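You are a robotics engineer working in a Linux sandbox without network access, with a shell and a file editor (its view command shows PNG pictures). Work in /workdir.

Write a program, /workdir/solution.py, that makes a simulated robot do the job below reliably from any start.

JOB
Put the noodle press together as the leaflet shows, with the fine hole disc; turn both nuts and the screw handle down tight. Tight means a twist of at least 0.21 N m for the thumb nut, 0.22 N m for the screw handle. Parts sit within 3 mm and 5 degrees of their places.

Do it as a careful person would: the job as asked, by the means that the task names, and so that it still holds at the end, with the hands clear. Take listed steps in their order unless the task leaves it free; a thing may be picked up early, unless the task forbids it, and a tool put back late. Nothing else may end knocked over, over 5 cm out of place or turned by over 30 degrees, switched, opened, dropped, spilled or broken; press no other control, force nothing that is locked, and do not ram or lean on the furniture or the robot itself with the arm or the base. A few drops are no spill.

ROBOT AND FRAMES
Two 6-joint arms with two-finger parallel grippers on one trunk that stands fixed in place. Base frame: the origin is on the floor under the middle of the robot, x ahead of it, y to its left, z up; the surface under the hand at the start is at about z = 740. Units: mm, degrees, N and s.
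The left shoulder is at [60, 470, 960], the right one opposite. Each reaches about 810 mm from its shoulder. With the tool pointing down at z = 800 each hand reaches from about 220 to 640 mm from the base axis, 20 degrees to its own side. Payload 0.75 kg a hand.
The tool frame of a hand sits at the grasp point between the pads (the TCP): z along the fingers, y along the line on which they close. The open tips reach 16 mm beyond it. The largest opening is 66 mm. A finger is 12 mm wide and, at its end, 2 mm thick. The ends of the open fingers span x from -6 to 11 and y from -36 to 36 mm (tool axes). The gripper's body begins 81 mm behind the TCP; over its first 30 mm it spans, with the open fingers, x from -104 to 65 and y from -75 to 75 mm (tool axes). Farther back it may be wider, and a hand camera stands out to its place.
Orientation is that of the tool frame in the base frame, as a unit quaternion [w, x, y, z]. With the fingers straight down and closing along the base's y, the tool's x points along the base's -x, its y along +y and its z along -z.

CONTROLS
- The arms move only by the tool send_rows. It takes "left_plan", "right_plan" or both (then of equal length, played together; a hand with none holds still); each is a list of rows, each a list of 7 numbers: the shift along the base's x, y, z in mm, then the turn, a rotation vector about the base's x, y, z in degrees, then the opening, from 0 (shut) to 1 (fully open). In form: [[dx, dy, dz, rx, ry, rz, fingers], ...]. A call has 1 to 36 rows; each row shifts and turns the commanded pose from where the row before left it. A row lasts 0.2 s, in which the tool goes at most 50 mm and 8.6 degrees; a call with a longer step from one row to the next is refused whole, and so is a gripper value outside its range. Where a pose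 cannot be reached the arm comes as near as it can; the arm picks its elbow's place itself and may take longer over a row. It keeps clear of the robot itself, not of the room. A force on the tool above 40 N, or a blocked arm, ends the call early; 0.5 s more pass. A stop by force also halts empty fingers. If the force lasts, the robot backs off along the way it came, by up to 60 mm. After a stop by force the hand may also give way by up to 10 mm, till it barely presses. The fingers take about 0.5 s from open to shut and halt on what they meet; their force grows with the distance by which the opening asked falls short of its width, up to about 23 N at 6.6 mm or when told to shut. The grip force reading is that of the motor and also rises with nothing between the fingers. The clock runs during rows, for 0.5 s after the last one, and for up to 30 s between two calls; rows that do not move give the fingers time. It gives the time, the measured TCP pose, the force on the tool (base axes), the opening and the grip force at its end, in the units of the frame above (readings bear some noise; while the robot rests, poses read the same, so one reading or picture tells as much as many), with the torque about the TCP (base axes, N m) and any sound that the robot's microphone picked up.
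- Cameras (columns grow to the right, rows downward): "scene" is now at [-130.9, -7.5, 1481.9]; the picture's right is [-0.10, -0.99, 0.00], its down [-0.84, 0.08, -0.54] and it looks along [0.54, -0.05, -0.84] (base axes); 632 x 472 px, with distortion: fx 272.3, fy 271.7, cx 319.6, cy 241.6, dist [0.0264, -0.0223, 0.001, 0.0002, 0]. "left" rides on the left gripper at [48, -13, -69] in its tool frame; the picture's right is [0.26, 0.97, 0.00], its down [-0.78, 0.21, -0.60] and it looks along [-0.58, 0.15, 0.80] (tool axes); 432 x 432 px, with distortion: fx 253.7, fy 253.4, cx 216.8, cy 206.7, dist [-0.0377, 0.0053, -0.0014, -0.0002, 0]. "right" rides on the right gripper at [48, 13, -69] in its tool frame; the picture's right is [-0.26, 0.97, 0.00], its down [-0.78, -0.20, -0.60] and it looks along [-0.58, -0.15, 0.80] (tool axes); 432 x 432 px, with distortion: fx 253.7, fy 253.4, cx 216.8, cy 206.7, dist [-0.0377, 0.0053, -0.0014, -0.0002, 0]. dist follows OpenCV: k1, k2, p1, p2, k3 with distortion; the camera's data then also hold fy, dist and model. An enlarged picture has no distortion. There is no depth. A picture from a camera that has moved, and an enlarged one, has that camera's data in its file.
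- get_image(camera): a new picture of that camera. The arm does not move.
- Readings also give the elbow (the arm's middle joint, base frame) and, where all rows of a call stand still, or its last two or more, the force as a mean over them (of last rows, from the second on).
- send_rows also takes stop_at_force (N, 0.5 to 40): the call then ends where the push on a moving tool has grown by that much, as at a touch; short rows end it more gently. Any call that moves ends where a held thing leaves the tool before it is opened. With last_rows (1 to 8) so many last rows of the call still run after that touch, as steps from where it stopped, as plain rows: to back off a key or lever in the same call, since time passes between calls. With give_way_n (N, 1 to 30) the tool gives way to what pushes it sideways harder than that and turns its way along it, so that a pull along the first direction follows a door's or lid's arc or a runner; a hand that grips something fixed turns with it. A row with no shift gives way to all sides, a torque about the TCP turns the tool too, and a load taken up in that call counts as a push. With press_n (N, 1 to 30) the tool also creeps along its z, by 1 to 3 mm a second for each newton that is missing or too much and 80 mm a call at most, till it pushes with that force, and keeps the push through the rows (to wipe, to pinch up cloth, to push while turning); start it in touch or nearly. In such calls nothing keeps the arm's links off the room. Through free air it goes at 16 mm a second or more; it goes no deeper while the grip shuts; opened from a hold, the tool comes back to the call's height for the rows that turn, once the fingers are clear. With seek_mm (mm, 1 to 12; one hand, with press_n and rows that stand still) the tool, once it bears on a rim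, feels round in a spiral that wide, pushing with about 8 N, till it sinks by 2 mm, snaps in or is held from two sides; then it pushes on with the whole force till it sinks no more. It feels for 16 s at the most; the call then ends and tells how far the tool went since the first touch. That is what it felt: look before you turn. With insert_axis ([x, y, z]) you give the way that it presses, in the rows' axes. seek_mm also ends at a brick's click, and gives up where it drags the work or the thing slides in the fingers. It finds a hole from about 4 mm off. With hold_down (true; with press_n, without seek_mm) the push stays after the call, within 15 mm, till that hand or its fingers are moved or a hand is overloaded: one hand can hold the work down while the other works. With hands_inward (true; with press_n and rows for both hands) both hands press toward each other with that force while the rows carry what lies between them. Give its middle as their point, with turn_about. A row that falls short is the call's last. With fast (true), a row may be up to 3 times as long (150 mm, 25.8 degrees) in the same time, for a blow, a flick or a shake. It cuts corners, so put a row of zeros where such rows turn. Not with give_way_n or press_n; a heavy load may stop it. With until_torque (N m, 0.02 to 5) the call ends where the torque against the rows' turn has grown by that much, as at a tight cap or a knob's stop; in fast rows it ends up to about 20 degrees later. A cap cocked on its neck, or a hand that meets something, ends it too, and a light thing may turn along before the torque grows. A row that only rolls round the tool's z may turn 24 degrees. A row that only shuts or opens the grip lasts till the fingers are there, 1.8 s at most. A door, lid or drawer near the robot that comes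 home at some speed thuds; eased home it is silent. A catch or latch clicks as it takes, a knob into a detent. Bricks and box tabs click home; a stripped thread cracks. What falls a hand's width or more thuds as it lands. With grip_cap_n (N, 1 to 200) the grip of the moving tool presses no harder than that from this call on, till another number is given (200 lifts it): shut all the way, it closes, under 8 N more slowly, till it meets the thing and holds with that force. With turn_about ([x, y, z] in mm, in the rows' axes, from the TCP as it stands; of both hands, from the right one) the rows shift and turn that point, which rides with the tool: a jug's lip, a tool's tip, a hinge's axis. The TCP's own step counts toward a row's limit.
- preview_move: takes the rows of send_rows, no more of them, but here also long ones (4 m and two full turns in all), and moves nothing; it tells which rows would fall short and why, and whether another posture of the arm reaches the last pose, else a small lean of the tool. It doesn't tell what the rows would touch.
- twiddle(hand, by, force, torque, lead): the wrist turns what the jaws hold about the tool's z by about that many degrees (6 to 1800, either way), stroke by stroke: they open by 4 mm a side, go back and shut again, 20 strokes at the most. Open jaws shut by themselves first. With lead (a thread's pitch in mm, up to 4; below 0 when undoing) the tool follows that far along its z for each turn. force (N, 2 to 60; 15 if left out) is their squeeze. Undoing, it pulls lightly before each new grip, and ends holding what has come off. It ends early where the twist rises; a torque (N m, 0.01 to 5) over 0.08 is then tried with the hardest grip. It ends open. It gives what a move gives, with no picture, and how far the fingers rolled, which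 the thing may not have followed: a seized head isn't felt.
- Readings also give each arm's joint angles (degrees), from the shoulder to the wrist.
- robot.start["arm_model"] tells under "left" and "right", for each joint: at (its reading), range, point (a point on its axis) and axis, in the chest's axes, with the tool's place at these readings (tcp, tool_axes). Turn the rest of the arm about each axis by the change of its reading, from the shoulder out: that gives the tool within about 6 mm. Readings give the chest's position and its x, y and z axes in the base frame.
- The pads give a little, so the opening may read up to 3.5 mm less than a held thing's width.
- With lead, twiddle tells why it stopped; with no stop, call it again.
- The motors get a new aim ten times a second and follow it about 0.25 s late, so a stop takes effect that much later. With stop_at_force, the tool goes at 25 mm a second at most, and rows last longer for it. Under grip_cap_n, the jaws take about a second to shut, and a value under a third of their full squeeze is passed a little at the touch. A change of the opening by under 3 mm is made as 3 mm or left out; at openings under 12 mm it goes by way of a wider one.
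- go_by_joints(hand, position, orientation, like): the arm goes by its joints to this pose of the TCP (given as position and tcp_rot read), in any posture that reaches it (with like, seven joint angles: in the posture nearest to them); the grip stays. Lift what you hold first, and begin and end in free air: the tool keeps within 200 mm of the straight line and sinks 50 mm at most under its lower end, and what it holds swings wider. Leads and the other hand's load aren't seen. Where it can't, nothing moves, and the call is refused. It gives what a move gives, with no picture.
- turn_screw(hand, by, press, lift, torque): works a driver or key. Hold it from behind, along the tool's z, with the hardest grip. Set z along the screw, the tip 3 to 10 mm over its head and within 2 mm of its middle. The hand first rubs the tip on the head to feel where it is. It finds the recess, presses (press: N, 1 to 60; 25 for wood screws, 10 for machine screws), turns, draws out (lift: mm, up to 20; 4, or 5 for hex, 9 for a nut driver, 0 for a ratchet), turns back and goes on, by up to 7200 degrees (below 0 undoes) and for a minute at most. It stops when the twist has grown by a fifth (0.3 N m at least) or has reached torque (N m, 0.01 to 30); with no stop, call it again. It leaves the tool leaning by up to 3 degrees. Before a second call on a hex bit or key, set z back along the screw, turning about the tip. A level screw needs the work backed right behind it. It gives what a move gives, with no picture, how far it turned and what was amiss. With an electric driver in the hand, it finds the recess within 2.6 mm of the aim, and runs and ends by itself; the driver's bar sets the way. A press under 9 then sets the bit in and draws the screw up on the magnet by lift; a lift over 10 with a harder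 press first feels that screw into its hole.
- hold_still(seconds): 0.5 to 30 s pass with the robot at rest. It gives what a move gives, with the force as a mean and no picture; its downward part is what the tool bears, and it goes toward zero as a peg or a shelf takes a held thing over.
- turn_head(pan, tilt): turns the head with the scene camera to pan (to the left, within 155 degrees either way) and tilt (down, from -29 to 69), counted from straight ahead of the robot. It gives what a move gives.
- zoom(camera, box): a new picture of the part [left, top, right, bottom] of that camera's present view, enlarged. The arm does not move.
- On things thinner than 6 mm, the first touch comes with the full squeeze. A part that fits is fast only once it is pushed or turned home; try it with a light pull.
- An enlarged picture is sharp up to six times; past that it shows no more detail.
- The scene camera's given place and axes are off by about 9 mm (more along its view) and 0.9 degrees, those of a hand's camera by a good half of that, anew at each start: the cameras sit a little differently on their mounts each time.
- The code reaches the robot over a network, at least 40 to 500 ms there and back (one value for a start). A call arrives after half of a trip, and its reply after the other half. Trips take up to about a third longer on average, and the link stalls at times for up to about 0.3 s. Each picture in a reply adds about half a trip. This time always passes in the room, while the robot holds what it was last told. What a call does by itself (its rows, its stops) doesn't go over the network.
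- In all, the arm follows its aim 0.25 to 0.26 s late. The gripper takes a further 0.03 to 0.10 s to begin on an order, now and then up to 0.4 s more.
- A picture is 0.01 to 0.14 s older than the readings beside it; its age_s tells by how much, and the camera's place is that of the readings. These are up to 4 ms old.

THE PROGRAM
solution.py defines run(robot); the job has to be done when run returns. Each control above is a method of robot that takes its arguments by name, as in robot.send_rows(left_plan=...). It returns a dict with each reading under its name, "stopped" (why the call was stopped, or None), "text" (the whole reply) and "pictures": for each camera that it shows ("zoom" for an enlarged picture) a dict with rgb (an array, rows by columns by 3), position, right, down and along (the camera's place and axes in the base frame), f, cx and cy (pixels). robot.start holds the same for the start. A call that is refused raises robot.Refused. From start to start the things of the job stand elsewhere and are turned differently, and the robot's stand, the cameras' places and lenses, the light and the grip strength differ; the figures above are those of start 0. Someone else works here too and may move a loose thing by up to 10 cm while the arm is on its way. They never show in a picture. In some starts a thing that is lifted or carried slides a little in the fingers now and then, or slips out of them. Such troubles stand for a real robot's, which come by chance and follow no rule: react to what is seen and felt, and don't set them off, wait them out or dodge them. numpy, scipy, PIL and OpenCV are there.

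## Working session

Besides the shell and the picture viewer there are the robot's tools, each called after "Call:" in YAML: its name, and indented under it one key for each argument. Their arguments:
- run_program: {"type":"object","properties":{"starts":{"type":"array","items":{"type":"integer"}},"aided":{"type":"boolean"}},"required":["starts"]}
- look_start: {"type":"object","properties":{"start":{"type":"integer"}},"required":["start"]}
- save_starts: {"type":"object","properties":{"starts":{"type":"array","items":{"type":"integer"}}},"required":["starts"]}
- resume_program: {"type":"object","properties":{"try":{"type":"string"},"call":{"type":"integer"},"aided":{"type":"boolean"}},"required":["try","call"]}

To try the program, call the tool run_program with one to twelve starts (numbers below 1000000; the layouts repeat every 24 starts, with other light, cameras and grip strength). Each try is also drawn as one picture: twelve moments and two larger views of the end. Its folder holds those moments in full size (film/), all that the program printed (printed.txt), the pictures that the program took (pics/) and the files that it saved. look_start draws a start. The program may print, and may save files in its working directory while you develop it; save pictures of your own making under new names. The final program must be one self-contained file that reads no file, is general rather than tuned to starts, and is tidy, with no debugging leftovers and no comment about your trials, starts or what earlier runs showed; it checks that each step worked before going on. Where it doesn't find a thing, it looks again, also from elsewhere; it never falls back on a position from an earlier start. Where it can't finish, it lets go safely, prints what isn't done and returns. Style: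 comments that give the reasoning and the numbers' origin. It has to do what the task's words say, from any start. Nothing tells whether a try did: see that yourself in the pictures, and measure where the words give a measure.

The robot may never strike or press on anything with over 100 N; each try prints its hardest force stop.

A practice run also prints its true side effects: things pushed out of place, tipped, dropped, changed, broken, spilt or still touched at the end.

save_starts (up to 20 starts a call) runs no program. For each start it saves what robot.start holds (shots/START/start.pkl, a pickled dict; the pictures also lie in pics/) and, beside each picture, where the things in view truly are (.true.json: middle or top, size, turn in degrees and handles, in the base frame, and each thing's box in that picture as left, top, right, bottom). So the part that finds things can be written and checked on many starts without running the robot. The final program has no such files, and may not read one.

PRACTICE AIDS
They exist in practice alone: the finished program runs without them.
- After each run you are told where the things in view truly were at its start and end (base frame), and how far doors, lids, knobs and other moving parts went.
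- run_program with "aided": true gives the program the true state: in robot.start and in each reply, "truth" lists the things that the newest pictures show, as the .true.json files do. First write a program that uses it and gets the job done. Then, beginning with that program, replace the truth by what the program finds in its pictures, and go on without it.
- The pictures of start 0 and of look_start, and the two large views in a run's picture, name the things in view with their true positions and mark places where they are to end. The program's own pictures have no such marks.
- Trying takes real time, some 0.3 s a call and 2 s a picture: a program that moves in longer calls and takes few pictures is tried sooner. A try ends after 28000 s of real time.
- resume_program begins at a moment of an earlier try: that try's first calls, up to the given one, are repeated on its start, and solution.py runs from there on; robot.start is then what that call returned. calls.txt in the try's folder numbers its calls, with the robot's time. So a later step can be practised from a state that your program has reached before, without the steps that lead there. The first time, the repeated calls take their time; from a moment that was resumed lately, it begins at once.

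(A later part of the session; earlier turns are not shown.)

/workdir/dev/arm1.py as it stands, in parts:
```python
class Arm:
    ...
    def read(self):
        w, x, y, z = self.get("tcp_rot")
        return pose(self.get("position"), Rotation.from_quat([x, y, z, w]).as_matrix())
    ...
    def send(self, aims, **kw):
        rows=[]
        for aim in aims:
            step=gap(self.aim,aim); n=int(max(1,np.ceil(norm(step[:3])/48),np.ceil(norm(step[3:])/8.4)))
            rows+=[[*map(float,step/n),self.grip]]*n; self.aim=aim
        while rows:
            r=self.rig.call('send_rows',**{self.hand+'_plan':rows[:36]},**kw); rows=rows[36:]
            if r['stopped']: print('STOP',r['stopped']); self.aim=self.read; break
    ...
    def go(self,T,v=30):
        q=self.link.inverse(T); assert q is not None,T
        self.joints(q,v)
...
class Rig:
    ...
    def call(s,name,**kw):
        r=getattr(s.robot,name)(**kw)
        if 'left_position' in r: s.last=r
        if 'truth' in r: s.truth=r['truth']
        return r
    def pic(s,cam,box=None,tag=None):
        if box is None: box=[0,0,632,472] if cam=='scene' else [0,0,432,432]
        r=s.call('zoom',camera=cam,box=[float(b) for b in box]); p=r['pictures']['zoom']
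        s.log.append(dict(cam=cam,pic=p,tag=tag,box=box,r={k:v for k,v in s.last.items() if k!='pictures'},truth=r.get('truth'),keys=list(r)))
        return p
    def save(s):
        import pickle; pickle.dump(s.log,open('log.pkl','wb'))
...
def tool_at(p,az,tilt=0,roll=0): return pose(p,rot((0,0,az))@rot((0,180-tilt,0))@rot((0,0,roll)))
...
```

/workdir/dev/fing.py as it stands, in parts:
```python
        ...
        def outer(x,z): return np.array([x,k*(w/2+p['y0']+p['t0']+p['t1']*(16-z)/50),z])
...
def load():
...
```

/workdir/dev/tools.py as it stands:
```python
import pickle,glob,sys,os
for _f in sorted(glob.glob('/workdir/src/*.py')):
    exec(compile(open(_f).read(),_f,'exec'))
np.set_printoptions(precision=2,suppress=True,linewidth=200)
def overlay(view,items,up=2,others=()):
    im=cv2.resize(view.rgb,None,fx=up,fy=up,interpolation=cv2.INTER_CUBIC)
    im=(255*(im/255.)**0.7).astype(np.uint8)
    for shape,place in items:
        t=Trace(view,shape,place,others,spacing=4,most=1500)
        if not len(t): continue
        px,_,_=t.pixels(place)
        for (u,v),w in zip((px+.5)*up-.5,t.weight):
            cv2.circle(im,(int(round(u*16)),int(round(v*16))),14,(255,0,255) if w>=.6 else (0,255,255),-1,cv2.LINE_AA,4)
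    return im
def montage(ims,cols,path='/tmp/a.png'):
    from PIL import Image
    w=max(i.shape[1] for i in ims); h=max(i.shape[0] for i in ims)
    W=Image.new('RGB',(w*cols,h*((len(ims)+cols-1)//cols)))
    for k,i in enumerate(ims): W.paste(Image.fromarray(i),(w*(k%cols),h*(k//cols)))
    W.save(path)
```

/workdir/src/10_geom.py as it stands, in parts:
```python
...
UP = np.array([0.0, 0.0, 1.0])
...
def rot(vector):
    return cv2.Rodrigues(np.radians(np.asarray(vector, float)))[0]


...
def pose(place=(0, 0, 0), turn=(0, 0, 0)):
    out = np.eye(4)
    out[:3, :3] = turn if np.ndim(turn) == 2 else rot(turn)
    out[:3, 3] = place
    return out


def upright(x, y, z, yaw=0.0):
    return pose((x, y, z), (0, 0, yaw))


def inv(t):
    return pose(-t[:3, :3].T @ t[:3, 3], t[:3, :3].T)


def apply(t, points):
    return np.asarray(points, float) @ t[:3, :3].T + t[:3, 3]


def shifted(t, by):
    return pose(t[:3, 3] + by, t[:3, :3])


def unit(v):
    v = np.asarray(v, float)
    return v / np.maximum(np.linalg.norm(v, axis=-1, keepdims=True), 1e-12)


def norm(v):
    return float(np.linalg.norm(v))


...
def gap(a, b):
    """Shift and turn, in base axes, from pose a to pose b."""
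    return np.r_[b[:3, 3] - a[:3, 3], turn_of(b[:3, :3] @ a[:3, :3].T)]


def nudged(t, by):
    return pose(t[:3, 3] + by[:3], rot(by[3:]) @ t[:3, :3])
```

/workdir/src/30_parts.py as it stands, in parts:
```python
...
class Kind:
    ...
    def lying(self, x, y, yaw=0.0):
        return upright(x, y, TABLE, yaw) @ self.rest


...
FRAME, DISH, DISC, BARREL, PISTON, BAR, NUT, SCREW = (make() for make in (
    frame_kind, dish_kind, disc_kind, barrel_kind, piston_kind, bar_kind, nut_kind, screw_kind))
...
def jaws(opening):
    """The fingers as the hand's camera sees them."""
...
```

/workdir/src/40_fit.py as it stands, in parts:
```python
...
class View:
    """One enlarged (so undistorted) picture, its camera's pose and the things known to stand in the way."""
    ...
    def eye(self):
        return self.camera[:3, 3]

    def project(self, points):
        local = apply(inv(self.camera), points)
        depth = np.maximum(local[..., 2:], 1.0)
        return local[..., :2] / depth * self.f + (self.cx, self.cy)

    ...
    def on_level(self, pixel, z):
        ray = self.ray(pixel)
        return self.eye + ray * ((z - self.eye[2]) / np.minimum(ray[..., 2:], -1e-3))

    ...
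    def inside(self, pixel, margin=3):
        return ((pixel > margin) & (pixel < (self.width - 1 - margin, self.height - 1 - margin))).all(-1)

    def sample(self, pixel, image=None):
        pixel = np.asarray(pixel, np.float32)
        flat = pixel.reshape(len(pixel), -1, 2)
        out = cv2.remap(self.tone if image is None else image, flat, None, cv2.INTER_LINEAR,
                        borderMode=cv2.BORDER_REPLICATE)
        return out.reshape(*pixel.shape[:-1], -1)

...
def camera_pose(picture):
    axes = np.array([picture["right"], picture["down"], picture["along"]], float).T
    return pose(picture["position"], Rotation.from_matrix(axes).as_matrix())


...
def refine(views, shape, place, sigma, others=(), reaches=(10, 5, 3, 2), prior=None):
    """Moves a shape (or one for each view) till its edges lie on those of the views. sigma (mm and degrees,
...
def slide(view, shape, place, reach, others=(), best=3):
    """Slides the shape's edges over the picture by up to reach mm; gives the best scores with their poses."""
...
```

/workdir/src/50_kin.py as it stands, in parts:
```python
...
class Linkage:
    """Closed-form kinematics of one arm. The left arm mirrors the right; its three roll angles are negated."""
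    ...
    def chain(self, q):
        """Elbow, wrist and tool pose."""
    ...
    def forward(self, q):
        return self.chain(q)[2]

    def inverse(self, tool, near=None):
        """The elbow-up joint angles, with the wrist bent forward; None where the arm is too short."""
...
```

```bash
cd /workdir
cat > dev/calB.py <<'E'
exec(open('/workdir/dev/tools.py').read())
def readpose(r,h):
    w,x,y,z=r[h+'_tcp_rot']; return pose(r[h+'_position'],Rotation.from_quat([x,y,z,w]).as_matrix())
def handeye(V,W):
    J=[jaws(w) for w in W]; best=None; P=np.eye(4)
    for dep in(-7,0,7):
        P0=pose(unit(V[0].eye)*dep)
        for sc,d in slide(V[0],J[0],P0,14,best=2):
            f=refine(V[:1],J[0],shifted(P0,d),[4,4,4,.5,.5,.5],reaches=(8,5),prior=P)
            f=refine(V,J,f.place,[4,4,4,.4,.4,.4],reaches=(12,8,4,2,2),prior=P)
            if best is None or f.score>best.score: best=f
    return best
out={}
for st in map(int,sys.argv[1:]):
    L=pickle.load(open(f'/workdir/runs/011_start{st}/log.pkl','rb'))
    fr=[t for e in L for t in e['truth'] if t['name']=='press frame'][0]; F=upright(*fr['centre'][:2],740,fr['yaw'])
    for h in('left','right'):
        E=[e for e in L if e['cam']==h and e['tag']=='fingers']
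        V=[View(e['pic'],inv(readpose(e['r'],h))@camera_pose(e['pic'])) for e in E]
        f=handeye(V,[e['r'][h+'_opening'] for e in E]); C=inv(f.place)@V[0].camera
        rows=[]
        for e in L:
            if e['cam']!=h or e['tag']=='fingers': continue
            T=readpose(e['r'],h); v=View(e['pic'],T@C,[(jaws(66.),T)]); best=None
            M=pose((0,0,100)); 
            for sc,d in slide(v,FRAME.shape,F,60,best=4):
                g=refine([v],FRAME.shape,shifted(F,d),[30,30,30,5,5,5],reaches=(16,12,8,5,3,2))
                if best is None or g.score>best.score: best=g
            if best is None: continue
            Tt=F@inv(best.place)@T
            rows.append(dict(tag=e['tag'],r=e['r'],T=T,Tt=Tt,score=best.score,place=best.place,info=best.info,n=best.count))
        out[st,h]=dict(F=F,C=C,rows=rows,he=f.score)
        print(st,h,'%.2f'%f.score,np.array([r['score'] for r in rows]),flush=True)
pickle.dump(out,open(f'/tmp/calB_{sys.argv[1]}.pkl','wb'))
E
(python3 dev/calB.py 24 25 26 27 28 29 > /tmp/o1 &  python3 dev/calB.py 30 31 32 33 34 35 > /tmp/o2; wait); cat /tmp/o1 /tmp/o2 | cut -c1-140
cat > /tmp/v.py <<'E'
exec(open('/workdir/dev/tools.py').read())
D=pickle.load(open('/tmp/calB_24.pkl','rb'))
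for r in D[24,'right']['rows']: print(r['tag'],'%.2f'%r['score'],np.delete(r['r']['right_joint angles'],2),gap(r['T'],r['Tt']))
E
python3 /tmp/v.py
```

```text
24 left 0.76 [0.82 0.79 0.85 0.86 0.86 0.9  0.89 0.83 0.81 0.83 0.84 0.85 0.82 0.86 0.86 0.85 0.84 0.87 0.88 0.88 0.87 0.86 0.88 0.89]
24 right 0.82 [0.91 0.85 0.78 0.87 0.83 0.9  0.85 0.77 0.78 0.81 0.82 0.82 0.87 0.84 0.84 0.85 0.86 0.84 0.86 0.89 0.89 0.9  0.89 0.91]
25 left 0.82 [0.79 0.82 0.77 0.85 0.83 0.77 0.82 0.77 0.79 0.84 0.83 0.83 0.74 0.81 0.81 0.83 0.8  0.81 0.78 0.8  0.79 0.86 0.87 0.87]
25 right 0.76 [0.81 0.83 0.84 0.85 0.84 0.86 0.82 0.8  0.93 0.77 0.81 0.78 0.83 0.84 0.86 0.82 0.86 0.89 0.81 0.83 0.82 0.85 0.86 0.86]
26 left 0.62 [0.69 0.69 0.71 0.7  0.95 0.71 0.66 0.7  0.67 0.64 0.65 0.65 0.72 0.74 0.65 0.67 0.74 0.72 0.67 0.77 0.79 0.71 0.7  0.69]
26 right 0.73 [0.79 0.78 0.84 0.74 0.77 0.76 0.77 0.79 0.76 0.81 0.79 0.83 0.76 0.75 0.78 0.86 0.82 0.8  0.79 0.78 0.78 0.81 0.8  0.79]
27 left 0.72 [0.81 0.81 0.84 0.79 0.85 0.8  0.8  0.8  0.83 0.75 0.75 0.78 0.8  0.75 0.79 0.78 0.82 0.82 0.79 0.84 0.81 0.82 0.85 0.83]
27 right 0.76 [0.81 0.99 0.78 0.83 0.8  0.82 0.76 0.81 0.82 0.81 0.82 0.82 0.78 0.8  0.8  0.78 0.74 0.76 0.79 0.96 0.79 1.   0.85 0.86]
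28 left 0.74 [0.75 0.88 0.79 0.81 0.78 0.79 0.83 0.8  0.74 0.76 0.77 0.77 0.8  0.78 0.79 0.79 0.8  0.76 0.82 0.79 0.81 0.75 0.8  0.76]
28 right 0.68 [0.83 0.76 0.76 0.74 0.74 0.74 0.8  0.76 0.69 0.75 0.73 0.75 0.72 0.69 0.72 0.76 0.8  0.76 0.73 0.74 0.8  0.78 0.77 0.74]
29 left 0.64 [0.78 0.73 0.73 0.78 0.72 0.7  0.74 0.71 0.73 0.72 0.72 0.71 0.76 0.73 0.73 0.8  0.72 0.71 0.73 0.73 0.73 0.73 0.73 0.73]
29 right 0.73 [0.83 0.79 0.79 0.83 0.81 0.8  0.77 0.86 0.79 0.85 0.87 0.84 0.78 0.83 0.81 0.79 0.79 0.85 0.8  0.8  0.8  0.84 0.81 0.84]
30 left 0.75 [0.8  0.79 0.83 0.76 0.84 0.82 0.85 0.92 0.85 0.83 0.81 0.78 0.85 0.83 0.82 0.87 0.79 0.82 0.81 0.86 0.82 0.79 0.8  0.79]
30 right 0.78 [0.83 0.86 0.85 0.8  0.88 0.82 0.87 0.86 0.85 0.83 0.83 0.83 0.78 0.86 0.88 0.82 0.86 0.86 0.83 0.89 0.87 0.87 0.87 0.88]
31 left 0.78 [0.82 0.79 0.78 0.84 0.82 0.81 0.8  0.81 0.83 0.52 0.49 0.54 0.76 0.83 0.85 0.8  0.73 0.79 0.83 0.82 0.81 0.81 0.8  0.81]
31 right 0.71 [0.69 0.72 0.86 0.78 0.81 0.79 0.8  0.79 0.8  0.78 0.78 0.78 0.8  0.77 0.77 0.82 0.73 0.79 0.72 0.83 0.82 0.72 0.68 0.7 ]
32 left 0.77 [0.73 0.84 0.82 0.8  0.77 0.76 0.81 0.73 0.76 0.84 0.86 0.83 0.78 0.75 0.74 0.77 0.78 0.76 0.83 0.71 0.77 0.81 0.83 0.81]
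32 right 0.59 [0.7  0.75 0.73 0.75 0.73 0.67 0.74 0.66 0.71 0.66 0.68 0.66 0.75 0.69 0.66 0.7  0.77 0.75 0.83 0.73 0.76 0.65 0.65 0.64]
33 left 0.78 [0.83 0.86 0.87 0.84 0.86 0.85 0.8  0.83 0.83 0.8  0.8  0.81 0.87 0.78 0.85 0.85 0.87 0.85 0.81 0.83 0.84 0.82 0.83 0.82]
33 right 0.78 [0.84 0.82 0.79 0.82 0.83 0.83 0.81 0.84 0.81 0.78 0.51 0.71 0.84 0.79 0.81 0.86 0.81 0.82 0.83 0.8  0.84 0.81 0.85 0.84]
34 left 0.74 [0.68 0.7  0.73 0.69 0.72 0.75 0.75 0.7  0.69 0.71 0.71 0.68 0.67 0.71 0.69 0.7  0.7  0.73 0.77 0.71 0.76 0.7  0.69 0.7 ]
34 right 0.76 [0.74 0.79 0.83 0.86 0.77 0.79 0.77 0.74 0.77 0.8  0.78 0.79 0.77 0.75 0.75 0.74 0.85 0.78 0.89 0.88 0.82 0.76 0.74 0.72]
35 left 0.65 [0.69 0.69 0.73 0.71 0.77 0.73 0.67 0.78 0.64 0.66 0.65 0.69 0.69 0.79 0.73 0.69 0.72 0.71 0.75 0.68 0.71 0.73 0.74 0.74]
35 right 0.70 [0.77 0.78 0.76 0.8  0.75 0.89 0.81 0.91 0.78 0.84 0.82 0.81 0.73 0.76 0.83 0.75 0.8  0.77 0.76 0.74 0.68 0.82 0.84 0.82]
look 0.91 [ 42.5  27.6  57.1  14.9  87.6 -39.9] [-1.23  3.92 -0.19  0.51 -3.03  1.86]
look 0.85 [ 36.3  17.9  77.7 -13.2  79.2 -90.7] [ 0.17  2.59  3.67 -0.5  -1.82  3.3 ]
look 0.78 [44.9 31.7 48.3 26.3 98.9 10.9] [-1.1   5.71 -1.09  0.85 -2.83  0.99]
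look 0.87 [ 40.   21.6  55.8   6.4 104.7  24.7] [-1.13  4.33  0.29  0.37 -2.71  1.78]
look 0.83 [ 66.7  17.9  91.3 -12.9  51.5  84.6] [-5.54  8.03  3.56  0.42 -2.38  2.68]
look 0.90 [ 36.3  16.   87.1  18.9  67.6 -10.1] [-1.54  1.6   0.61 -0.07 -3.24  2.  ]
look 0.85 [  19.3  -10.3  118.4   12.5   46.  -149.8] [-1.16 -3.48  5.   -1.67 -2.58  2.62]
look 0.77 [57.1 -0.4 94.3 -3.3 71.5 41.2] [-4.46  5.62  2.88  0.46 -2.87  2.22]
look 0.78 [55.8 18.6 79.6  2.4 71.4 64.6] [-2.08  5.43  1.62  0.41 -2.7   2.18]
look 0.81 [65.6 32.4 61.8  0.1 89.6 60.6] [-2.55  7.56 -0.03  1.   -2.12  2.24]
back1 0.82 [65.9 34.1 60.6  0.3 90.6 60.6] [-2.63  7.09 -0.04  1.16 -2.05  2.32]
back-1 0.82 [65.6 33.5 60.7 -0.2 90.4 60. ] [-2.62  7.53  0.14  1.18 -2.08  2.28]
look 0.87 [ 22.   -1.3 109.6  -2.   75.6 -32.5] [-0.97 -1.84  1.21 -0.23 -2.27  3.04]
look 0.84 [ 48.8  -9.4 116.4   8.8  64.5 -54. ] [-1.62  3.61  1.69  0.29 -2.43  2.47]
look 0.84 [ 58.1  36.3  52.   -1.2  79.4 103. ] [-1.83  5.52  1.89  0.4  -2.61  2.38]
look 0.85 [ 45.6  -7.5  96.9   0.9  82.5 -81. ] [-1.44  2.05  2.72  0.21 -2.28  2.57]
look 0.86 [43.2 14.5 72.   0.1 99.9 14.5] [-1.36  3.63  0.55  0.43 -2.44  2.3 ]
look 0.84 [ 72.5  40.4  42.1  -6.3  86.1 110.2] [-3.19  7.55  2.38  0.86 -2.33  2.28]
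look 0.86 [41.2 23.7 81.1  8.3 79.4 15.5] [-1.34  2.88 -0.26  0.28 -2.76  2.43]
look 0.89 [ 40.4  22.6  77.1 -10.7  81.6  -4.5] [-1.49  2.68  1.07  0.21 -2.22  3.08]
look 0.89 [ 47.3 -12.5 104.6 -11.4  63.6  58.2] [-3.26  4.4   5.02 -0.67 -2.88  2.59]
look 0.90 [  31.5    9.8  102.     8.7   57.4 -101. ] [-1.05 -0.71  2.29 -0.42 -2.56  2.79]
back1 0.89 [  31.5   10.9  101.5    8.6   57.5 -101.3] [-0.68 -0.37  3.08 -0.5  -2.59  2.76]
back-1 0.91 [  31.2    9.9  102.1    8.7   57.2 -101.5] [-1.03 -0.71  2.44 -0.42 -2.56  2.77]
```

```bash
cd /workdir && cat > dev/calB2.py <<'E'
exec(open('/workdir/dev/tools.py').read())
from scipy.optimize import least_squares
D={**pickle.load(open('/tmp/calB_24.pkl','rb')),**pickle.load(open('/tmp/calB_30.pkl','rb'))}
st0=pickle.load(open('shots/0/start.pkl','rb'))
def model(L,q,x,mode):
    e,w,T=L.chain(q); q=q+x[:6]
    out=np.array([np.cos(np.radians(q[0])),np.sin(np.radians(q[0])),0])
    c=T[:3,3]-T[:3,2]*110
    if 'g' in mode:
        q=q+[0,x[6]*((c-L.shoulder)@out)/500,x[7]*((c-e)@out)/300,x[8]*((c-w)@np.cross(UP,out))/90,x[9]*((c-w)@out)/90,0]
    if 's' in mode: q=q+x[19:25]*(q-[40,15,80,0,80,0])/60
    T=L.forward(q)
    if 'b' in mode:
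        T=pose(L.shoulder+x[10:13],(x[13],x[14],0))@pose(-L.shoulder)@T
    if 't' in mode: T=T@pose(x[15:18],(x[18],x[25],0))
    return T
SIG=np.r_[[3]*6,[2]*4,[3]*3,1,1,[2]*3,1,[1]*6,1]
for mode in sys.argv[1:]:
  X=[];RES=[]
  for (st,h),d in sorted(D.items(),key=lambda a:a[0][::-1]):
    L=Linkage(st0,h); rows=[r for r in d['rows'] if r['score']>.6 and r['n']>120]
    Q=[L.inverse(r['T'],np.delete(r['r'][h+'_joint angles'],2)*L.mirror) for r in rows]
    def errs(x):
        F=nudged(d['F'],np.r_[x[26:28],0,0,0,x[28]])
        return np.array([gap(model(L,q,x,mode),F@inv(d['F'])@r['Tt']) for q,r in zip(Q,rows)])
    def res(x): return np.r_[(errs(x)/[1,1,1,.25,.25,.25]).ravel(),x/np.r_[SIG,.4,.4,.4]]
    s=least_squares(res,np.zeros(29),loss='soft_l1',max_nfev=8); X.append(s.x); RES.append(errs(s.x))
    if mode==sys.argv[-1]: print(st,h[0],s.x[:10],np.sqrt((RES[-1]**2).mean(0)))
  X=np.array(X); print(mode,'rms',np.sqrt((np.vstack(RES)**2).mean(0))); 
  print(' meanL',X[:12].mean(0)[:26]);print(' meanR',X[12:].mean(0)[:26]); print(' std',X.std(0)[:26],flush=True)
E
(python3 dev/calB2.py o g > /tmp/o1 & python3 dev/calB2.py gbts gbt | grep -v '^[23]' > /tmp/o2; wait); cat /tmp/o1 /tmp/o2
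```

```text
o rms [1.8  2.01 1.63 0.32 0.28 0.27]
 meanL [ 0.25 -0.31  0.07 -0.31  0.65 -0.46 -0.   -0.   -0.    0.   -0.   -0.   -0.   -0.   -0.    0.   -0.    0.   -0.    0.   -0.   -0.    0.   -0.    0.   -0.  ]
 meanR [-0.27 -0.31  0.15  0.44  0.19 -0.03  0.   -0.   -0.   -0.    0.   -0.   -0.    0.   -0.   -0.    0.   -0.    0.   -0.    0.   -0.   -0.    0.    0.    0.  ]
 std [1.01 0.49 0.71 2.53 1.6  1.38 0.   0.   0.   0.   0.   0.   0.   0.   0.   0.   0.   0.   0.   0.   0.   0.   0.   0.   0.   0.  ]
24 l [-0.03 -0.7   0.81 -0.01  0.26  0.42  0.42 -0.64 -0.02  0.04] [1.5  0.97 1.04 0.23 0.26 0.15]
25 l [-1.37  0.79 -0.53  3.91  0.49  0.35 -0.2  -0.23  0.04  0.33] [1.26 1.7  0.54 0.2  0.17 0.33]
26 l [-1.45 -1.32  1.13  3.37 -0.51 -2.7   1.05 -1.06 -0.27  0.75] [2.38 3.76 2.39 0.42 0.46 0.29]
27 l [ 0.54 -0.75  0.34 -0.91  0.79 -0.59  0.49 -0.33 -0.35  0.2 ] [1.26 1.   0.61 0.1  0.14 0.11]
28 l [ 0.36 -1.21  1.07 -0.57  0.53  1.79  0.76 -0.61  0.13  0.14] [1.86 1.45 1.25 0.27 0.36 0.27]
29 l [ 0.28 -0.31  0.45 -0.44  1.44 -2.7   0.47 -0.98 -0.11  0.62] [2.37 2.09 1.36 0.29 0.14 0.21]
30 l [ 1.29 -0.63  1.71 -2.46  2.06  0.13 -0.02 -1.03 -0.19  0.1 ] [1.74 1.34 1.49 0.25 0.26 0.32]
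31 l [ 1.02  0.59  0.36  0.28  4.22 -1.73 -0.29 -1.3  -0.41  0.15] [1.51 3.09 2.44 0.65 0.2  0.29]
32 l [ 0.57 -0.73  1.16 -1.4   0.54 -0.52  0.3  -1.05  0.27  0.39] [2.18 1.69 0.92 0.34 0.36 0.23]
33 l [ 1.6  -1.18  0.87 -4.11  0.05  1.03  0.56 -0.2  -0.45  0.05] [1.11 1.73 0.73 0.13 0.14 0.15]
34 l [-0.67 -2.55  3.94  0.57 -2.27 -0.27  0.92 -1.88 -0.18  0.2 ] [1.88 2.1  1.38 0.32 0.39 0.4 ]
35 l [ 0.58 -0.05  1.15 -1.42 -0.14 -2.62 -0.01 -1.83 -1.1   0.51] [1.21 2.11 1.3  0.44 0.27 0.3 ]
24 r [ 0.87 -1.14  1.13 -1.5  -1.95 -2.07  0.82 -0.74 -0.2   0.66] [0.86 1.76 0.53 0.14 0.21 0.2 ]
25 r [-1.29 -0.51  0.49  2.94  1.57 -0.64  0.35 -0.69 -0.04  0.32] [1.08 2.07 1.04 0.32 0.26 0.21]
26 r [ 0.78 -0.55  2.73 -2.07  0.14 -0.68  0.33 -2.57 -0.09  0.96] [1.15 1.45 1.03 0.29 0.26 0.22]
27 r [-0.08  0.28 -0.54 -1.17  2.61 -1.5   0.18 -0.6  -0.02  0.17] [1.48 1.52 0.85 0.32 0.38 0.19]
28 r [ 0.18 -1.89  1.56  0.68 -1.11  2.88  1.18 -1.28 -0.5   0.84] [1.96 1.79 0.73 0.18 0.32 0.2 ]
29 r [-0.6  -0.75  0.73  1.37 -0.27 -1.33 -0.08  0.74  0.13 -0.28] [1.72 0.99 1.12 0.16 0.14 0.32]
30 r [-1.06 -0.53  1.59  2.44 -1.72  0.46  0.13 -1.31  0.13  0.65] [0.93 1.48 1.07 0.24 0.25 0.21]
31 r [-1.53  0.77  0.28  1.48  2.08  0.88 -0.64 -0.69  0.58  0.55] [1.31 1.51 3.58 0.62 0.39 0.32]
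32 r [-0.16 -2.08  1.7   0.74 -0.4  -0.81  1.04 -0.82 -0.74  0.1 ] [2.11 3.51 1.11 0.19 0.27 0.3 ]
33 r [ 2.19 -0.35  2.7  -6.5  -0.75  1.35  0.63 -2.3  -0.1   0.29] [1.17 1.58 1.48 0.28 0.28 0.36]
34 r [-1.12  0.71  0.14  1.46  3.31  1.17 -0.53 -1.32 -0.25  0.71] [1.6  2.22 0.97 0.27 0.2  0.29]
35 r [-1.14 -1.46  1.39  4.93 -2.39 -0.2  -0.76  1.32 -0.85 -0.43] [2.59 3.29 2.8  0.49 0.63 0.52]
g rms [1.66 2.05 1.51 0.33 0.3  0.28]
 meanL [ 0.23 -0.67  1.04 -0.27  0.62 -0.62  0.37 -0.93 -0.22  0.29  0.    0.   -0.    0.    0.    0.    0.    0.   -0.    0.   -0.   -0.    0.    0.    0.    0.  ]
 meanR [-0.25 -0.63  1.16  0.4   0.09 -0.04  0.22 -0.85 -0.16  0.38  0.   -0.    0.    0.   -0.    0.    0.    0.   -0.   -0.   -0.   -0.   -0.    0.    0.   -0.  ]
 std [1.02 0.87 0.99 2.51 1.67 1.44 0.53 0.83 0.36 0.34 0.   0.   0.   0.   0.   0.   0.   0.   0.   0.   0.   0.   0.   0.   0.   0.  ]
gbts rms [1.4  1.26 1.4  0.38 0.27 0.24]
 meanL [ 0.95 -0.64  0.28 -0.34  0.56 -0.55  0.62 -0.34 -0.05  0.44 -0.41  0.39  0.67 -0.02 -0.04  0.43  0.04 -0.34 -0.02  0.52  0.44  0.65 -0.01  0.57  0.05  0.11]
 meanR [-0.2  -0.36  0.36  0.14  0.14  0.07  0.09 -0.11 -0.    0.5   0.09 -0.15  0.61  0.08  0.07  0.76  0.43 -0.5  -0.17  0.37  0.43  0.4  -0.01  0.34  0.07 -0.05]
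 std [1.02 0.48 0.54 2.23 1.39 1.44 0.52 0.45 0.14 0.41 1.73 1.21 0.99 0.4  0.36 0.59 0.45 0.76 0.25 0.35 0.3  0.3  0.15 0.4  0.11 0.31]
gbt rms [1.52 1.55 1.54 0.27 0.26 0.25]
 meanL [ 0.2  -0.12  0.68 -0.33  0.24 -0.54  0.15 -0.4  -0.13 -0.03 -0.26  0.47  1.57 -0.12 -0.12  0.81 -0.15 -0.76  0.01  0.   -0.    0.   -0.    0.   -0.    0.15]
 meanR [-0.16 -0.17  0.38  0.16  0.06  0.02  0.13 -0.22 -0.12  0.24 -0.27 -0.28  0.66  0.17  0.06  1.06  0.56 -1.05 -0.15 -0.   -0.   -0.   -0.    0.   -0.   -0.08]
 std [0.89 0.5  0.62 2.24 1.45 1.47 0.34 0.5  0.18 0.31 1.66 1.38 1.11 0.43 0.4  0.64 0.63 1.11 0.22 0.   0.   0.   0.   0.   0.   0.37]
```

```bash
cd /workdir
cat > /tmp/exp.py <<'E'
def run(robot):
    rig=Rig(robot); a=Arm(rig,'right'); out=[]
    a.go(tool_at((400,-400,900),0))
    def step(d,n=1):
        rig.call('send_rows',right_plan=[[*map(float,d),1.0]]*n)
    for name,d,n in (('rz',[0,0,0,0,0,.08],24),('y',[0,.2,0,0,0,0],20),('ry',[0,0,0,0,.08,0],20)):
        d=np.array(d); step(d*30,2); step(d*0,10)
        for i in range(n):
            step(d,1); rig.pic('right',None,name)
    rig.save()
E
cat src/*.py dev/arm1.py /tmp/exp.py > solution.py
```

```text
(no output)
```

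Call:
run_program:
  starts: [0]
  aided: true

```text
start 0: the program ran to its end; ended at 70 s after 135 calls; force stops 0; side effects: none; picture: runs/012_start0/film.png
truly, at the start (base frame, mm): press frame middle [466.0, -44.0, 850.0], turned -123.0 degrees; catch dish middle [427.0, 390.0, 748.0], turned -143.0 degrees; fine hole disc middle [300.0, 240.0, 753.0], turned -90.0 degrees; press barrel middle [298.0, 62.0, 770.0], turned 52.0 degrees; press piston middle [324.0, -210.0, 777.0], turned 111.0 degrees; cross bar middle [456.0, -425.0, 751.0], turned -172.0 degrees; thumb nut middle [421.0, -228.0, 748.0], turned 3.0 degrees; thumb nut middle [317.0, -88.0, 748.0], turned -164.0 degrees; screw handle middle [289.0, -315.0, 752.0], turned 161.0 degrees; star disc middle [300.0, 140.0, 753.0], turned -90.0 degrees
truly, at the end (base frame, mm): press frame middle [466.0, -44.0, 850.0], turned -123.0 degrees; catch dish middle [427.0, 390.0, 748.0], turned -143.0 degrees; fine hole disc middle [300.0, 240.0, 753.0], turned -90.0 degrees; press barrel middle [298.0, 62.0, 770.0], turned 52.0 degrees; press piston middle [324.0, -210.0, 777.0], turned 111.0 degrees; cross bar middle [456.0, -425.0, 751.0], turned -172.0 degrees; thumb nut middle [421.0, -228.0, 748.0], turned 3.0 degrees; thumb nut middle [317.0, -88.0, 748.0], turned -164.0 degrees; screw handle middle [289.0, -315.0, 752.0], turned 161.0 degrees; star disc middle [300.0, 140.0, 753.0], turned -90.0 degrees
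```

```bash
cd /workdir && cat > /tmp/v.py <<'E'
exec(open('/workdir/dev/tools.py').read())
L=pickle.load(open('runs/012_start0/log.pkl','rb'))
print({k:v for k,v in L[0]['pic'].items() if k!='rgb'})
for tag,k in (('rz',5),('y',1),('ry',4)):
    E=[e for e in L if e['tag']==tag]
    g=[cv2.cvtColor(e['pic']['rgb'],cv2.COLOR_RGB2GRAY) for e in E]
    m=np.zeros_like(g[0]); m[10:150,10:420]=255
    p0=cv2.goodFeaturesToTrack(g[0],30,.05,8,mask=m); v0=View(E[0]['pic'])
    X=v0.on_level(p0[:,0],752)
    img=[];pred=[];rd=[];cm=[]
    for e,gi in zip(E,g):
        p1,st,_=cv2.calcOpticalFlowPyrLK(g[0],gi,p0,None,winSize=(15,15),maxLevel=2)
        img.append(np.median((p1-p0)[:,0],0)); pred.append(np.median(View(e['pic']).project(X)-p0[:,0],0))
        r=e['r']; w,x,y,z=r['right_tcp_rot']; T=pose(r['right_position'],Rotation.from_quat([x,y,z,w]).as_matrix())
        if e is E[0]: T0=T
        rd.append(gap(T0,T)[k]); cm.append(gap(camera_pose(E[0]['pic']),camera_pose(e['pic']))[k])
    j=int(np.argmax(abs(img[-1])))
    print(tag); print(' img ',np.diff(np.array(img)[:,j])); print(' pred',np.diff(np.array(pred)[:,j])); print(' read',np.diff(rd)); print(' cam ',np.diff(cm))
E
python3 /tmp/v.py
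```

```text
{'position': array([ 350.5, -391.9,  972.5]), 'right': array([0.18, 0.98, 0.01]), 'down': array([ 0.79, -0.15,  0.6 ]), 'along': array([ 0.59, -0.1 , -0.8 ]), 'f': 240.8, 'cx': 216.5, 'cy': 205.2, 'age_s': 0.034}
rz
 img  [ 0.43  0.74  0.27  0.33 -0.18  0.3   0.32  0.15  0.28  0.18  0.51  1.21  0.03 -0.69  1.69 -0.44  2.22  1.89 -2.1   0.23  0.39 -1.02  0.45]
 pred [ 0.34  1.16  0.28  0.26  0.79  0.27  0.18  0.59  0.04  0.05  0.08  0.99  0.03  0.04  2.12  0.    0.88 -0.    0.04  0.12 -0.14  0.01  0.06]
 read [ 0.    0.23  0.    0.    0.23  0.    0.    0.23  0.    0.    0.    0.23  0.    0.    0.46  0.    0.35 -0.    0.    0.    0.    0.    0.  ]
 cam  [ 0.04  0.2   0.    0.    0.19  0.    0.07  0.22  0.   -0.    0.    0.21  0.    0.    0.52 -0.01  0.26  0.01 -0.    0.08 -0.   -0.    0.  ]
y
 img  [-0.13 -0.04 -0.31 -0.37 -0.06 -0.56 -0.09  0.03 -0.72 -0.15  0.12 -0.28 -0.51 -0.07 -0.63 -0.22 -0.64 -0.01 -0.1 ]
 pred [-0.08 -0.06 -0.43 -0.68 -0.02 -0.58 -0.1   0.04 -0.57  0.24 -0.09 -0.07 -0.8  -0.13 -0.29 -0.09 -1.18 -0.12 -0.02]
 read [0.1 0.1 0.1 0.4 0.1 0.4 0.  0.1 0.4 0.2 0.2 0.1 0.4 0.  0.5 0.1 0.5 0.2 0. ]
 cam  [0.1 0.  0.4 0.3 0.  0.5 0.1 0.  0.5 0.  0.2 0.  0.5 0.1 0.4 0.1 0.7 0.1 0. ]
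ry
 img  [-0.15 -0.07  2.92 -0.3  -0.27 -0.27 -0.27 -0.25  2.25 -0.18 -0.22 -0.25  0.01 -0.26  1.8  -0.27 -0.34 -0.25 -0.14]
 pred [-0.15 -0.14  2.84 -0.21 -0.32 -0.33 -0.23 -0.15  2.26 -0.26 -0.19 -0.15 -0.16  0.01  1.79 -0.3  -0.2  -0.31  0.  ]
 read [ 0.    0.    0.57  0.    0.    0.    0.    0.    0.47  0.    0.    0.11  0.    0.    0.45  0.    0.   -0.11  0.  ]
 cam  [-0.   -0.    0.59 -0.01 -0.01 -0.01 -0.01 -0.01  0.48  0.02 -0.   -0.   -0.   -0.01  0.54 -0.02 -0.01 -0.01  0.  ]
```

```bash
cd /workdir
cat > /tmp/exp.py <<'E'
def run(robot):
    rig=Rig(robot); a=Arm(rig,'right'); out=[]
    T0=tool_at((430,-330,980),20)
    a.go(T0)
    back=np.array([.6,-2.,-1.2,1.,1.,1.])
    for name,d,n in (('same',[0,0,0,0,0,0],6),('y',[0,.25,0,0,0,0],10),('x',[.25,0,0,0,0,0],10),('rz',[0,0,0,0,0,.1],10),('ry',[0,0,0,0,.1,0],10)):
      for style in (0,1):
        res=[]
        for i in range(n):
            T=nudged(T0,np.array(d)*i); q=a.link.inverse(T)
            pre=a.link.forward(q+back)
            a.send([pre,pre,T] if style==0 else [pre,pre,a.link.forward(q+back*.5),a.link.forward(q+back*.2),T,T])
            res.append(gap(T,a.read))
        res=np.array(res); print(name,style,res.mean(0),res.std(0))
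        if name in('rz','ry','y'): print('    ',res[:,int(np.argmax(d))])
E
cat src/*.py dev/arm1.py /tmp/exp.py > solution.py
```

```text
(no output)
```

Call:
run_program:
  starts: [0]
  aided: true

```text
start 0: the program ran to its end; ended at 139 s after 93 calls; force stops 0; side effects: none; picture: runs/013_start0/film.png
truly, at the start (base frame, mm): press frame middle [466.0, -44.0, 850.0], turned -123.0 degrees; catch dish middle [427.0, 390.0, 748.0], turned -143.0 degrees; fine hole disc middle [300.0, 240.0, 753.0], turned -90.0 degrees; press barrel middle [298.0, 62.0, 770.0], turned 52.0 degrees; press piston middle [324.0, -210.0, 777.0], turned 111.0 degrees; cross bar middle [456.0, -425.0, 751.0], turned -172.0 degrees; thumb nut middle [421.0, -228.0, 748.0], turned 3.0 degrees; thumb nut middle [317.0, -88.0, 748.0], turned -164.0 degrees; screw handle middle [289.0, -315.0, 752.0], turned 161.0 degrees; star disc middle [300.0, 140.0, 753.0], turned -90.0 degrees
truly, at the end (base frame, mm): press frame middle [466.0, -44.0, 850.0], turned -123.0 degrees; catch dish middle [427.0, 390.0, 748.0], turned -143.0 degrees; fine hole disc middle [300.0, 240.0, 753.0], turned -90.0 degrees; press barrel middle [298.0, 62.0, 770.0], turned 52.0 degrees; press piston middle [324.0, -210.0, 777.0], turned 111.0 degrees; cross bar middle [456.0, -425.0, 751.0], turned -172.0 degrees; thumb nut middle [421.0, -228.0, 748.0], turned 3.0 degrees; thumb nut middle [317.0, -88.0, 748.0], turned -164.0 degrees; screw handle middle [289.0, -315.0, 752.0], turned 161.0 degrees; star disc middle [300.0, 140.0, 753.0], turned -90.0 degrees; noodle press leaflet middle [743.0, -51.0, 873.0], turned -91.0 degrees
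same 0 [-1.43  1.73  4.37  0.8  -0.11  0.13] [0.36 0.6  0.58 0.07 0.12 0.04]
same 1 [-0.98  1.65  4.37  0.75 -0.08  0.16] [0.47 0.16 0.43 0.04 0.09 0.12]
y 0 [-1.38  1.91  4.29  0.8  -0.09  0.13] [0.49 0.29 0.58 0.08 0.13 0.06]
     [1.8  2.05 2.   2.05 2.1  2.35 1.8  1.95 1.2  1.75]
y 1 [-1.24  1.93  4.06  0.84 -0.03  0.04] [0.3  0.16 0.34 0.1  0.05 0.12]
     [2.   1.95 1.8  2.05 1.8  2.15 1.6  1.85 1.9  2.15]
x 0 [-1.17  2.06  4.4   0.87 -0.11  0.11] [0.24 0.27 0.67 0.07 0.09 0.05]
x 1 [-0.41  2.3   4.55  0.73 -0.06  0.15] [0.26 0.32 0.42 0.05 0.11 0.07]
rz 0 [ 0.08  3.09  4.28  0.82 -0.07 -0.02] [0.32 0.26 0.44 0.09 0.09 0.13]
     [ 0.28  0.07 -0.03 -0.02 -0.01  0.01 -0.09 -0.19 -0.07 -0.17]
rz 1 [-0.13  3.31  4.36  0.8  -0.09  0.16] [0.26 0.36 0.27 0.15 0.04 0.11]
     [ 0.15  0.18  0.19  0.09  0.11  0.23  0.13 -0.08  0.29  0.3 ]
ry 0 [-0.82  4.21  4.66  0.81 -0.02  0.15] [0.26 0.39 0.71 0.08 0.13 0.04]
     [-0.11 -0.07 -0.17  0.11  0.08 -0.14 -0.21  0.16  0.15  0.05]
ry 1 [-0.31  4.63  4.5   0.82 -0.    0.02] [0.12 0.23 0.53 0.11 0.05 0.15]
     [ 0.05  0.06  0.03 -0.01 -0.04  0.02 -0.01  0.02 -0.1  -0.06]
```

```bash
cd /workdir
cat > /tmp/v.py <<'E'
exec(open('/workdir/dev/tools.py').read())
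ims=[]
for st,k in ((26,8),(29,4),(32,1),(27,10)):
    L=pickle.load(open(f'runs/011_start{st}/log.pkl','rb'))
    L=[e for e in L if e['tag'] in('tile','leaflet')]
    ims.append(L[k]['pic']['rgb'])
montage(ims,2)
E
python3 /tmp/v.py
```

```text
(no output)
```

View /tmp/a.png

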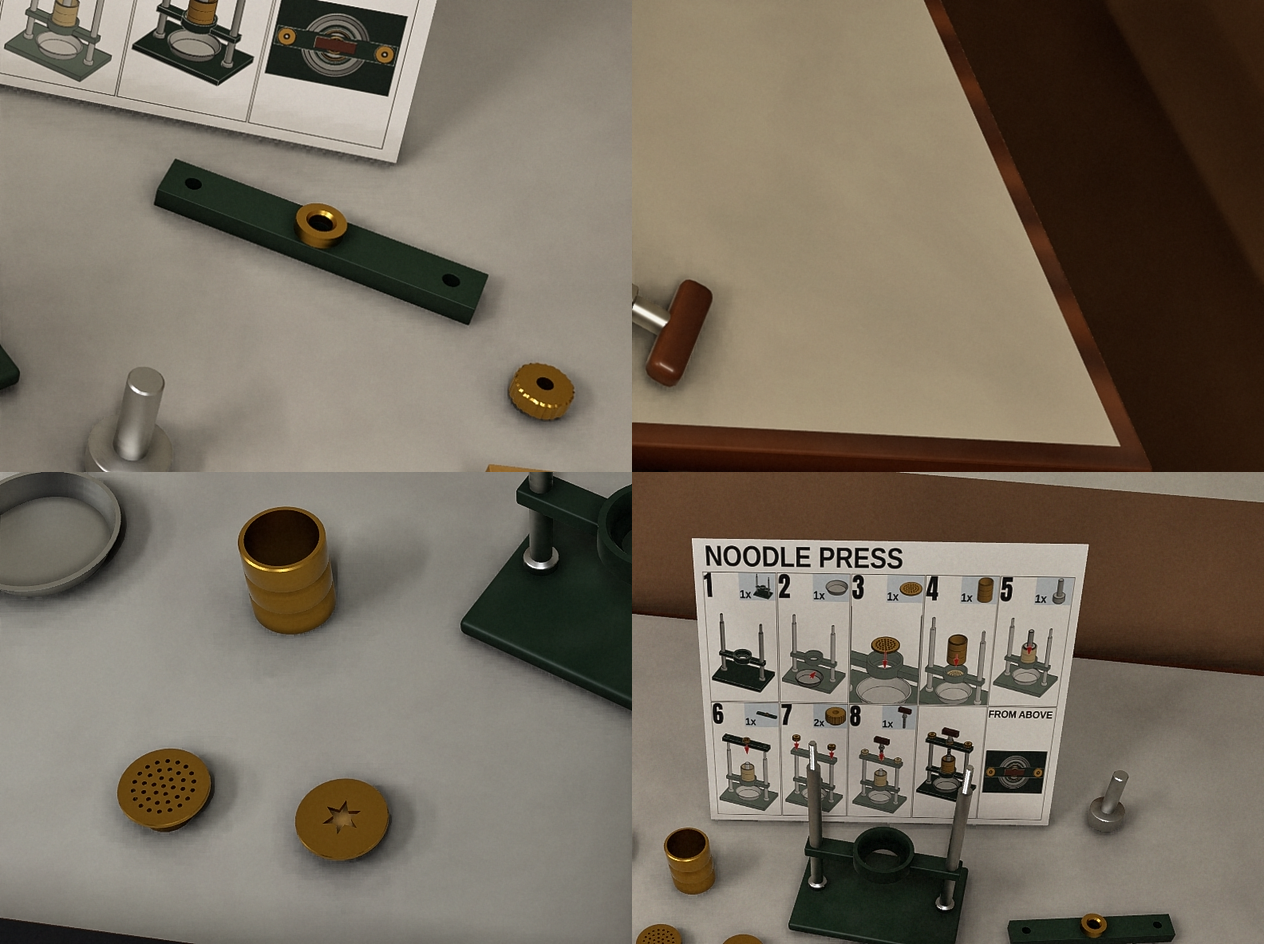

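```bash
cd /workdir && cat > dev/scn.py <<'E'
exec(open('/workdir/dev/tools.py').read())
NAMES={'press frame':FRAME,'catch dish':DISH,'fine hole disc':DISC,'star disc':DISC,'press barrel':BARREL,'press piston':PISTON,'cross bar':BAR,'thumb nut':NUT,'screw handle':SCREW}
def truths(L):
    T={}
    for e in L:
        for t in e['truth'] or []: T[t['name'],round(t['centre'][0]/3),round(t['centre'][1]/3)]=t
    return list(T.values())
def poses(t):
    k=NAMES[t['name']]; c=np.array(t['centre'])
    if k is SCREW:
        R=rot((0,0,t['yaw']))@rot((93,0,0)); return [pose(c-r[:,2]*49.5,r) for r in (R,rot((0,0,180))@R)]
    return [k.lying(c[0],c[1],t['yaw'])]
def calibrated(st):
    L=pickle.load(open(f'/workdir/runs/011_start{st}/log.pkl','rb')); TT=truths(L)
    tiles=[e for e in L if e['tag'] in('tile','leaflet')]; V=[View(e['pic']) for e in tiles]; C=V[0].camera
    A=np.diag(1/np.square([9,9,9,.9,.9,.9])); b=np.zeros(6); found=[]
    for t in TT:
        if t['name'] not in NAMES: continue
        k=NAMES[t['name']]; best=None
        for P in poses(t):
            v=min(V[:-1],key=lambda v:norm(v.project(apply(P,k.shape.middle))-(316,236)))
            for sc,d in slide(v,k.shape,P,35):
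                f=refine([v],k.shape,shifted(P,d),[15,15,15,1,1,1])
                if best is None or f.score>best[0].score: best=(f,P,v)
        if best and best[0].score>.5:
            f,P,v=best; found.append((k,P,f,v,t))
            c=apply(P,k.shape.middle); r=c-C[:3,3]; d=apply(f.place,k.shape.middle)-c; u=unit(r)
            W=(np.eye(3)-np.outer(u,u))/.6**2+np.outer(u,u)/6**2
            J=-np.c_[np.eye(3),np.radians(np.cross(np.eye(3),r).T)]
            A+=J.T@W@J; b+=J.T@W@d
    x=np.linalg.solve(A,b); C=nudged(C,x)
    for v in V: v.camera=C
    return V,found,TT,x
if __name__=='__main__':
    out={}; col={}
    for st in range(24,36):
        V,found,TT,x=calibrated(st); out[st]=(V[0].camera,[(t['name'],P) for k,P,f,v,t in found],TT)
        white=np.median(np.vstack([v.rgb[::8,::8].reshape(-1,3) for v in V[1:4]+V[6:9]]),0)
        print(st,x,white,' '.join('%s %.2f'%(k.name,f.score) for k,P,f,v,t in found))
        for k,P,f,v,t in found:
            for c,pts in k.spots.items():
                px=v.project(apply(P,pts)); px=px[v.inside(px)]
                if len(px): col.setdefault((k.name,c),[]).append(v.sample(px,cv2.blur(v.rgb,(3,3)).astype(np.float32))/white)
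    for k,v in col.items():
        v=np.vstack(v)+.01; f=np.c_[v[:,1],v[:,0]/v[:,1],v[:,2]/v[:,1]]
        print(k,'G',np.quantile(f[:,0],[.05,.5,.95]),'R/G',np.quantile(f[:,1],[.05,.5,.95]),'B/G',np.quantile(f[:,2],[.05,.5,.95]))
    pickle.dump(out,open('/workdir/dev/scn.pkl','wb'))
E
python3 dev/scn.py
cat > /tmp/v.py <<'E'
exec(open('/workdir/dev/tools.py').read())
S=pickle.load(open('dev/scn.pkl','rb'))
L=pickle.load(open('runs/011_start27/log.pkl','rb')); e=[e for e in L if e['tag']=='leaflet'][0]; v=View(e['pic'],S[27][0])
t=[t for t in S[27][2] if 'leaf' in t['name']][0]; P=upright(*t['centre'][:2],740,t['yaw'])
for px,z in (((60,66),1005),((456,72),1005),((79,348),741),((416,353),741)): print(apply(inv(P),v.on_level(np.array(px,float),z)))
L2=pickle.load(open('runs/011_start32/log.pkl','rb')); e2=[e for e in L2 if e['tag']=='tile']
ims=[cv2.resize(e['pic']['rgb'][50:370,40:470],None,fx=2,fy=2,interpolation=cv2.INTER_CUBIC),e2[4]['pic']['rgb'][:,:440]]
montage([np.hstack([ims[0],np.pad(ims[1],((0,168),(0,0),(0,0)))])],1)
E
python3 /tmp/v.py
```

```text
24 [5.29 1.96 3.31 0.33 0.53 0.35] [152. 143. 124.] frame 0.72 dish 0.83 disc 0.91 barrel 0.87 piston 0.67 bar 0.93 nut 0.72 nut 0.84 screw 0.69 disc 0.87
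25 [-10.3    2.51   5.9    0.58  -0.67   0.38] [144. 127. 108.] frame 0.81 dish 0.82 disc 0.95 barrel 0.92 piston 0.83 bar 0.85 nut 0.79 nut 0.80 screw 0.77 disc 0.96
26 [ 4.   -1.12  2.52  1.29 -0.85  0.32] [145. 137. 124.] frame 0.75 dish 0.81 disc 0.96 barrel 0.91 piston 0.82 bar 0.92 nut 0.81 nut 0.88 screw 0.68 disc 0.93
27 [ 1.69 -2.72  5.35 -0.22  0.21  0.49] [125. 117. 106.] frame 0.73 dish 0.81 disc 0.90 barrel 0.93 piston 0.84 bar 0.95 nut 0.86 nut 0.85 screw 0.79 disc 0.91
28 [ 6.41 11.98 -7.1  -0.03  0.38 -0.66] [122. 116. 100.] frame 0.68 dish 0.87 disc 0.91 barrel 0.87 piston 0.71 bar 0.91 nut 0.82 nut 0.82 screw 0.77 disc 0.92
29 [ 5.07  0.63 11.34  0.46  0.28 -0.35] [143. 129. 104.] frame 0.79 dish 0.80 disc 0.98 barrel 0.92 piston 0.76 bar 0.96 nut 0.87 nut 0.88 screw 0.76 disc 0.94
30 [-16.71  -0.61   5.21  -1.16  -0.11  -0.23] [193.  175.5 152. ] frame 0.80 dish 0.86 disc 0.94 barrel 0.90 piston 0.70 bar 0.84 nut 0.68 nut 0.55 screw 0.72 disc 0.91
31 [ 0.96  0.79 -1.84 -0.32  0.23  0.32] [159. 141. 122.] frame 0.85 dish 0.84 disc 0.94 barrel 0.90 piston 0.88 bar 0.82 nut 0.90 nut 0.72 screw 0.74 disc 0.89
32 [-5.11  3.3   1.76 -0.16 -0.27 -0.45] [127. 124. 115.] frame 0.71 dish 0.86 disc 0.89 barrel 0.92 piston 0.79 bar 0.93 nut 0.85 nut 0.59 screw 0.83 disc 0.90
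33 [ 3.73  8.58  6.65  0.55  0.43 -0.55] [147. 136. 117.] frame 0.72 dish 0.81 disc 0.93 barrel 0.88 piston 0.57 bar 0.87 nut 0.71 nut 0.67 screw 0.71 disc 0.94
34 [-6.49  5.28 12.01 -0.36 -0.26 -0.36] [109.  95.  78.] frame 0.73 dish 0.84 disc 0.87 barrel 0.92 piston 0.76 bar 0.97 nut 0.72 nut 0.69 screw 0.72 disc 0.89
35 [ 5.12  3.67  0.34 -0.69 -0.73  0.46] [128. 116.  95.] frame 0.81 dish 0.81 disc 0.90 barrel 0.89 piston 0.90 bar 0.96 nut 0.85 nut 0.78 screw 0.75 disc 0.90
('frame', 'green') G [0.14 0.29 0.43] R/G [0.63 0.71 0.87] B/G [0.66 0.76 0.84]
('dish', 'grey') G [0.42 0.81 0.93] R/G [0.98 1.01 1.04] B/G [0.89 0.96 1.01]
('disc', 'brass') G [0.51 0.56 0.65] R/G [1.38 1.41 1.46] B/G [0.2  0.28 0.31]
('barrel', 'brass') G [0.17 0.52 0.68] R/G [1.26 1.41 1.67] B/G [0.2  0.3  0.57]
('piston', 'grey') G [0.57 0.77 1.3 ] R/G [0.96 1.   1.04] B/G [0.91 0.97 1.07]
('bar', 'green') G [0.23 0.3  0.34] R/G [0.65 0.69 0.76] B/G [0.64 0.74 0.79]
('bar', 'brass') G [0.48 0.55 0.61] R/G [1.38 1.43 1.5 ] B/G [0.2  0.27 0.32]
('nut', 'brass') G [0.46 0.53 0.61] R/G [1.38 1.42 1.52] B/G [0.18 0.26 0.31]
('screw', 'red') G [0.2  0.27 0.56] R/G [1.25 1.79 1.96] B/G [0.57 0.67 0.95]
('screw', 'grey') G [0.48 1.1  1.89] R/G [0.9  0.97 1.03] B/G [0.94 1.07 1.15]
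[-208.99   54.03  265.  ]
[208.98  50.97 265.  ]
[-211.44  -92.85    1.  ]
[210.78 -94.29   1.  ]
```

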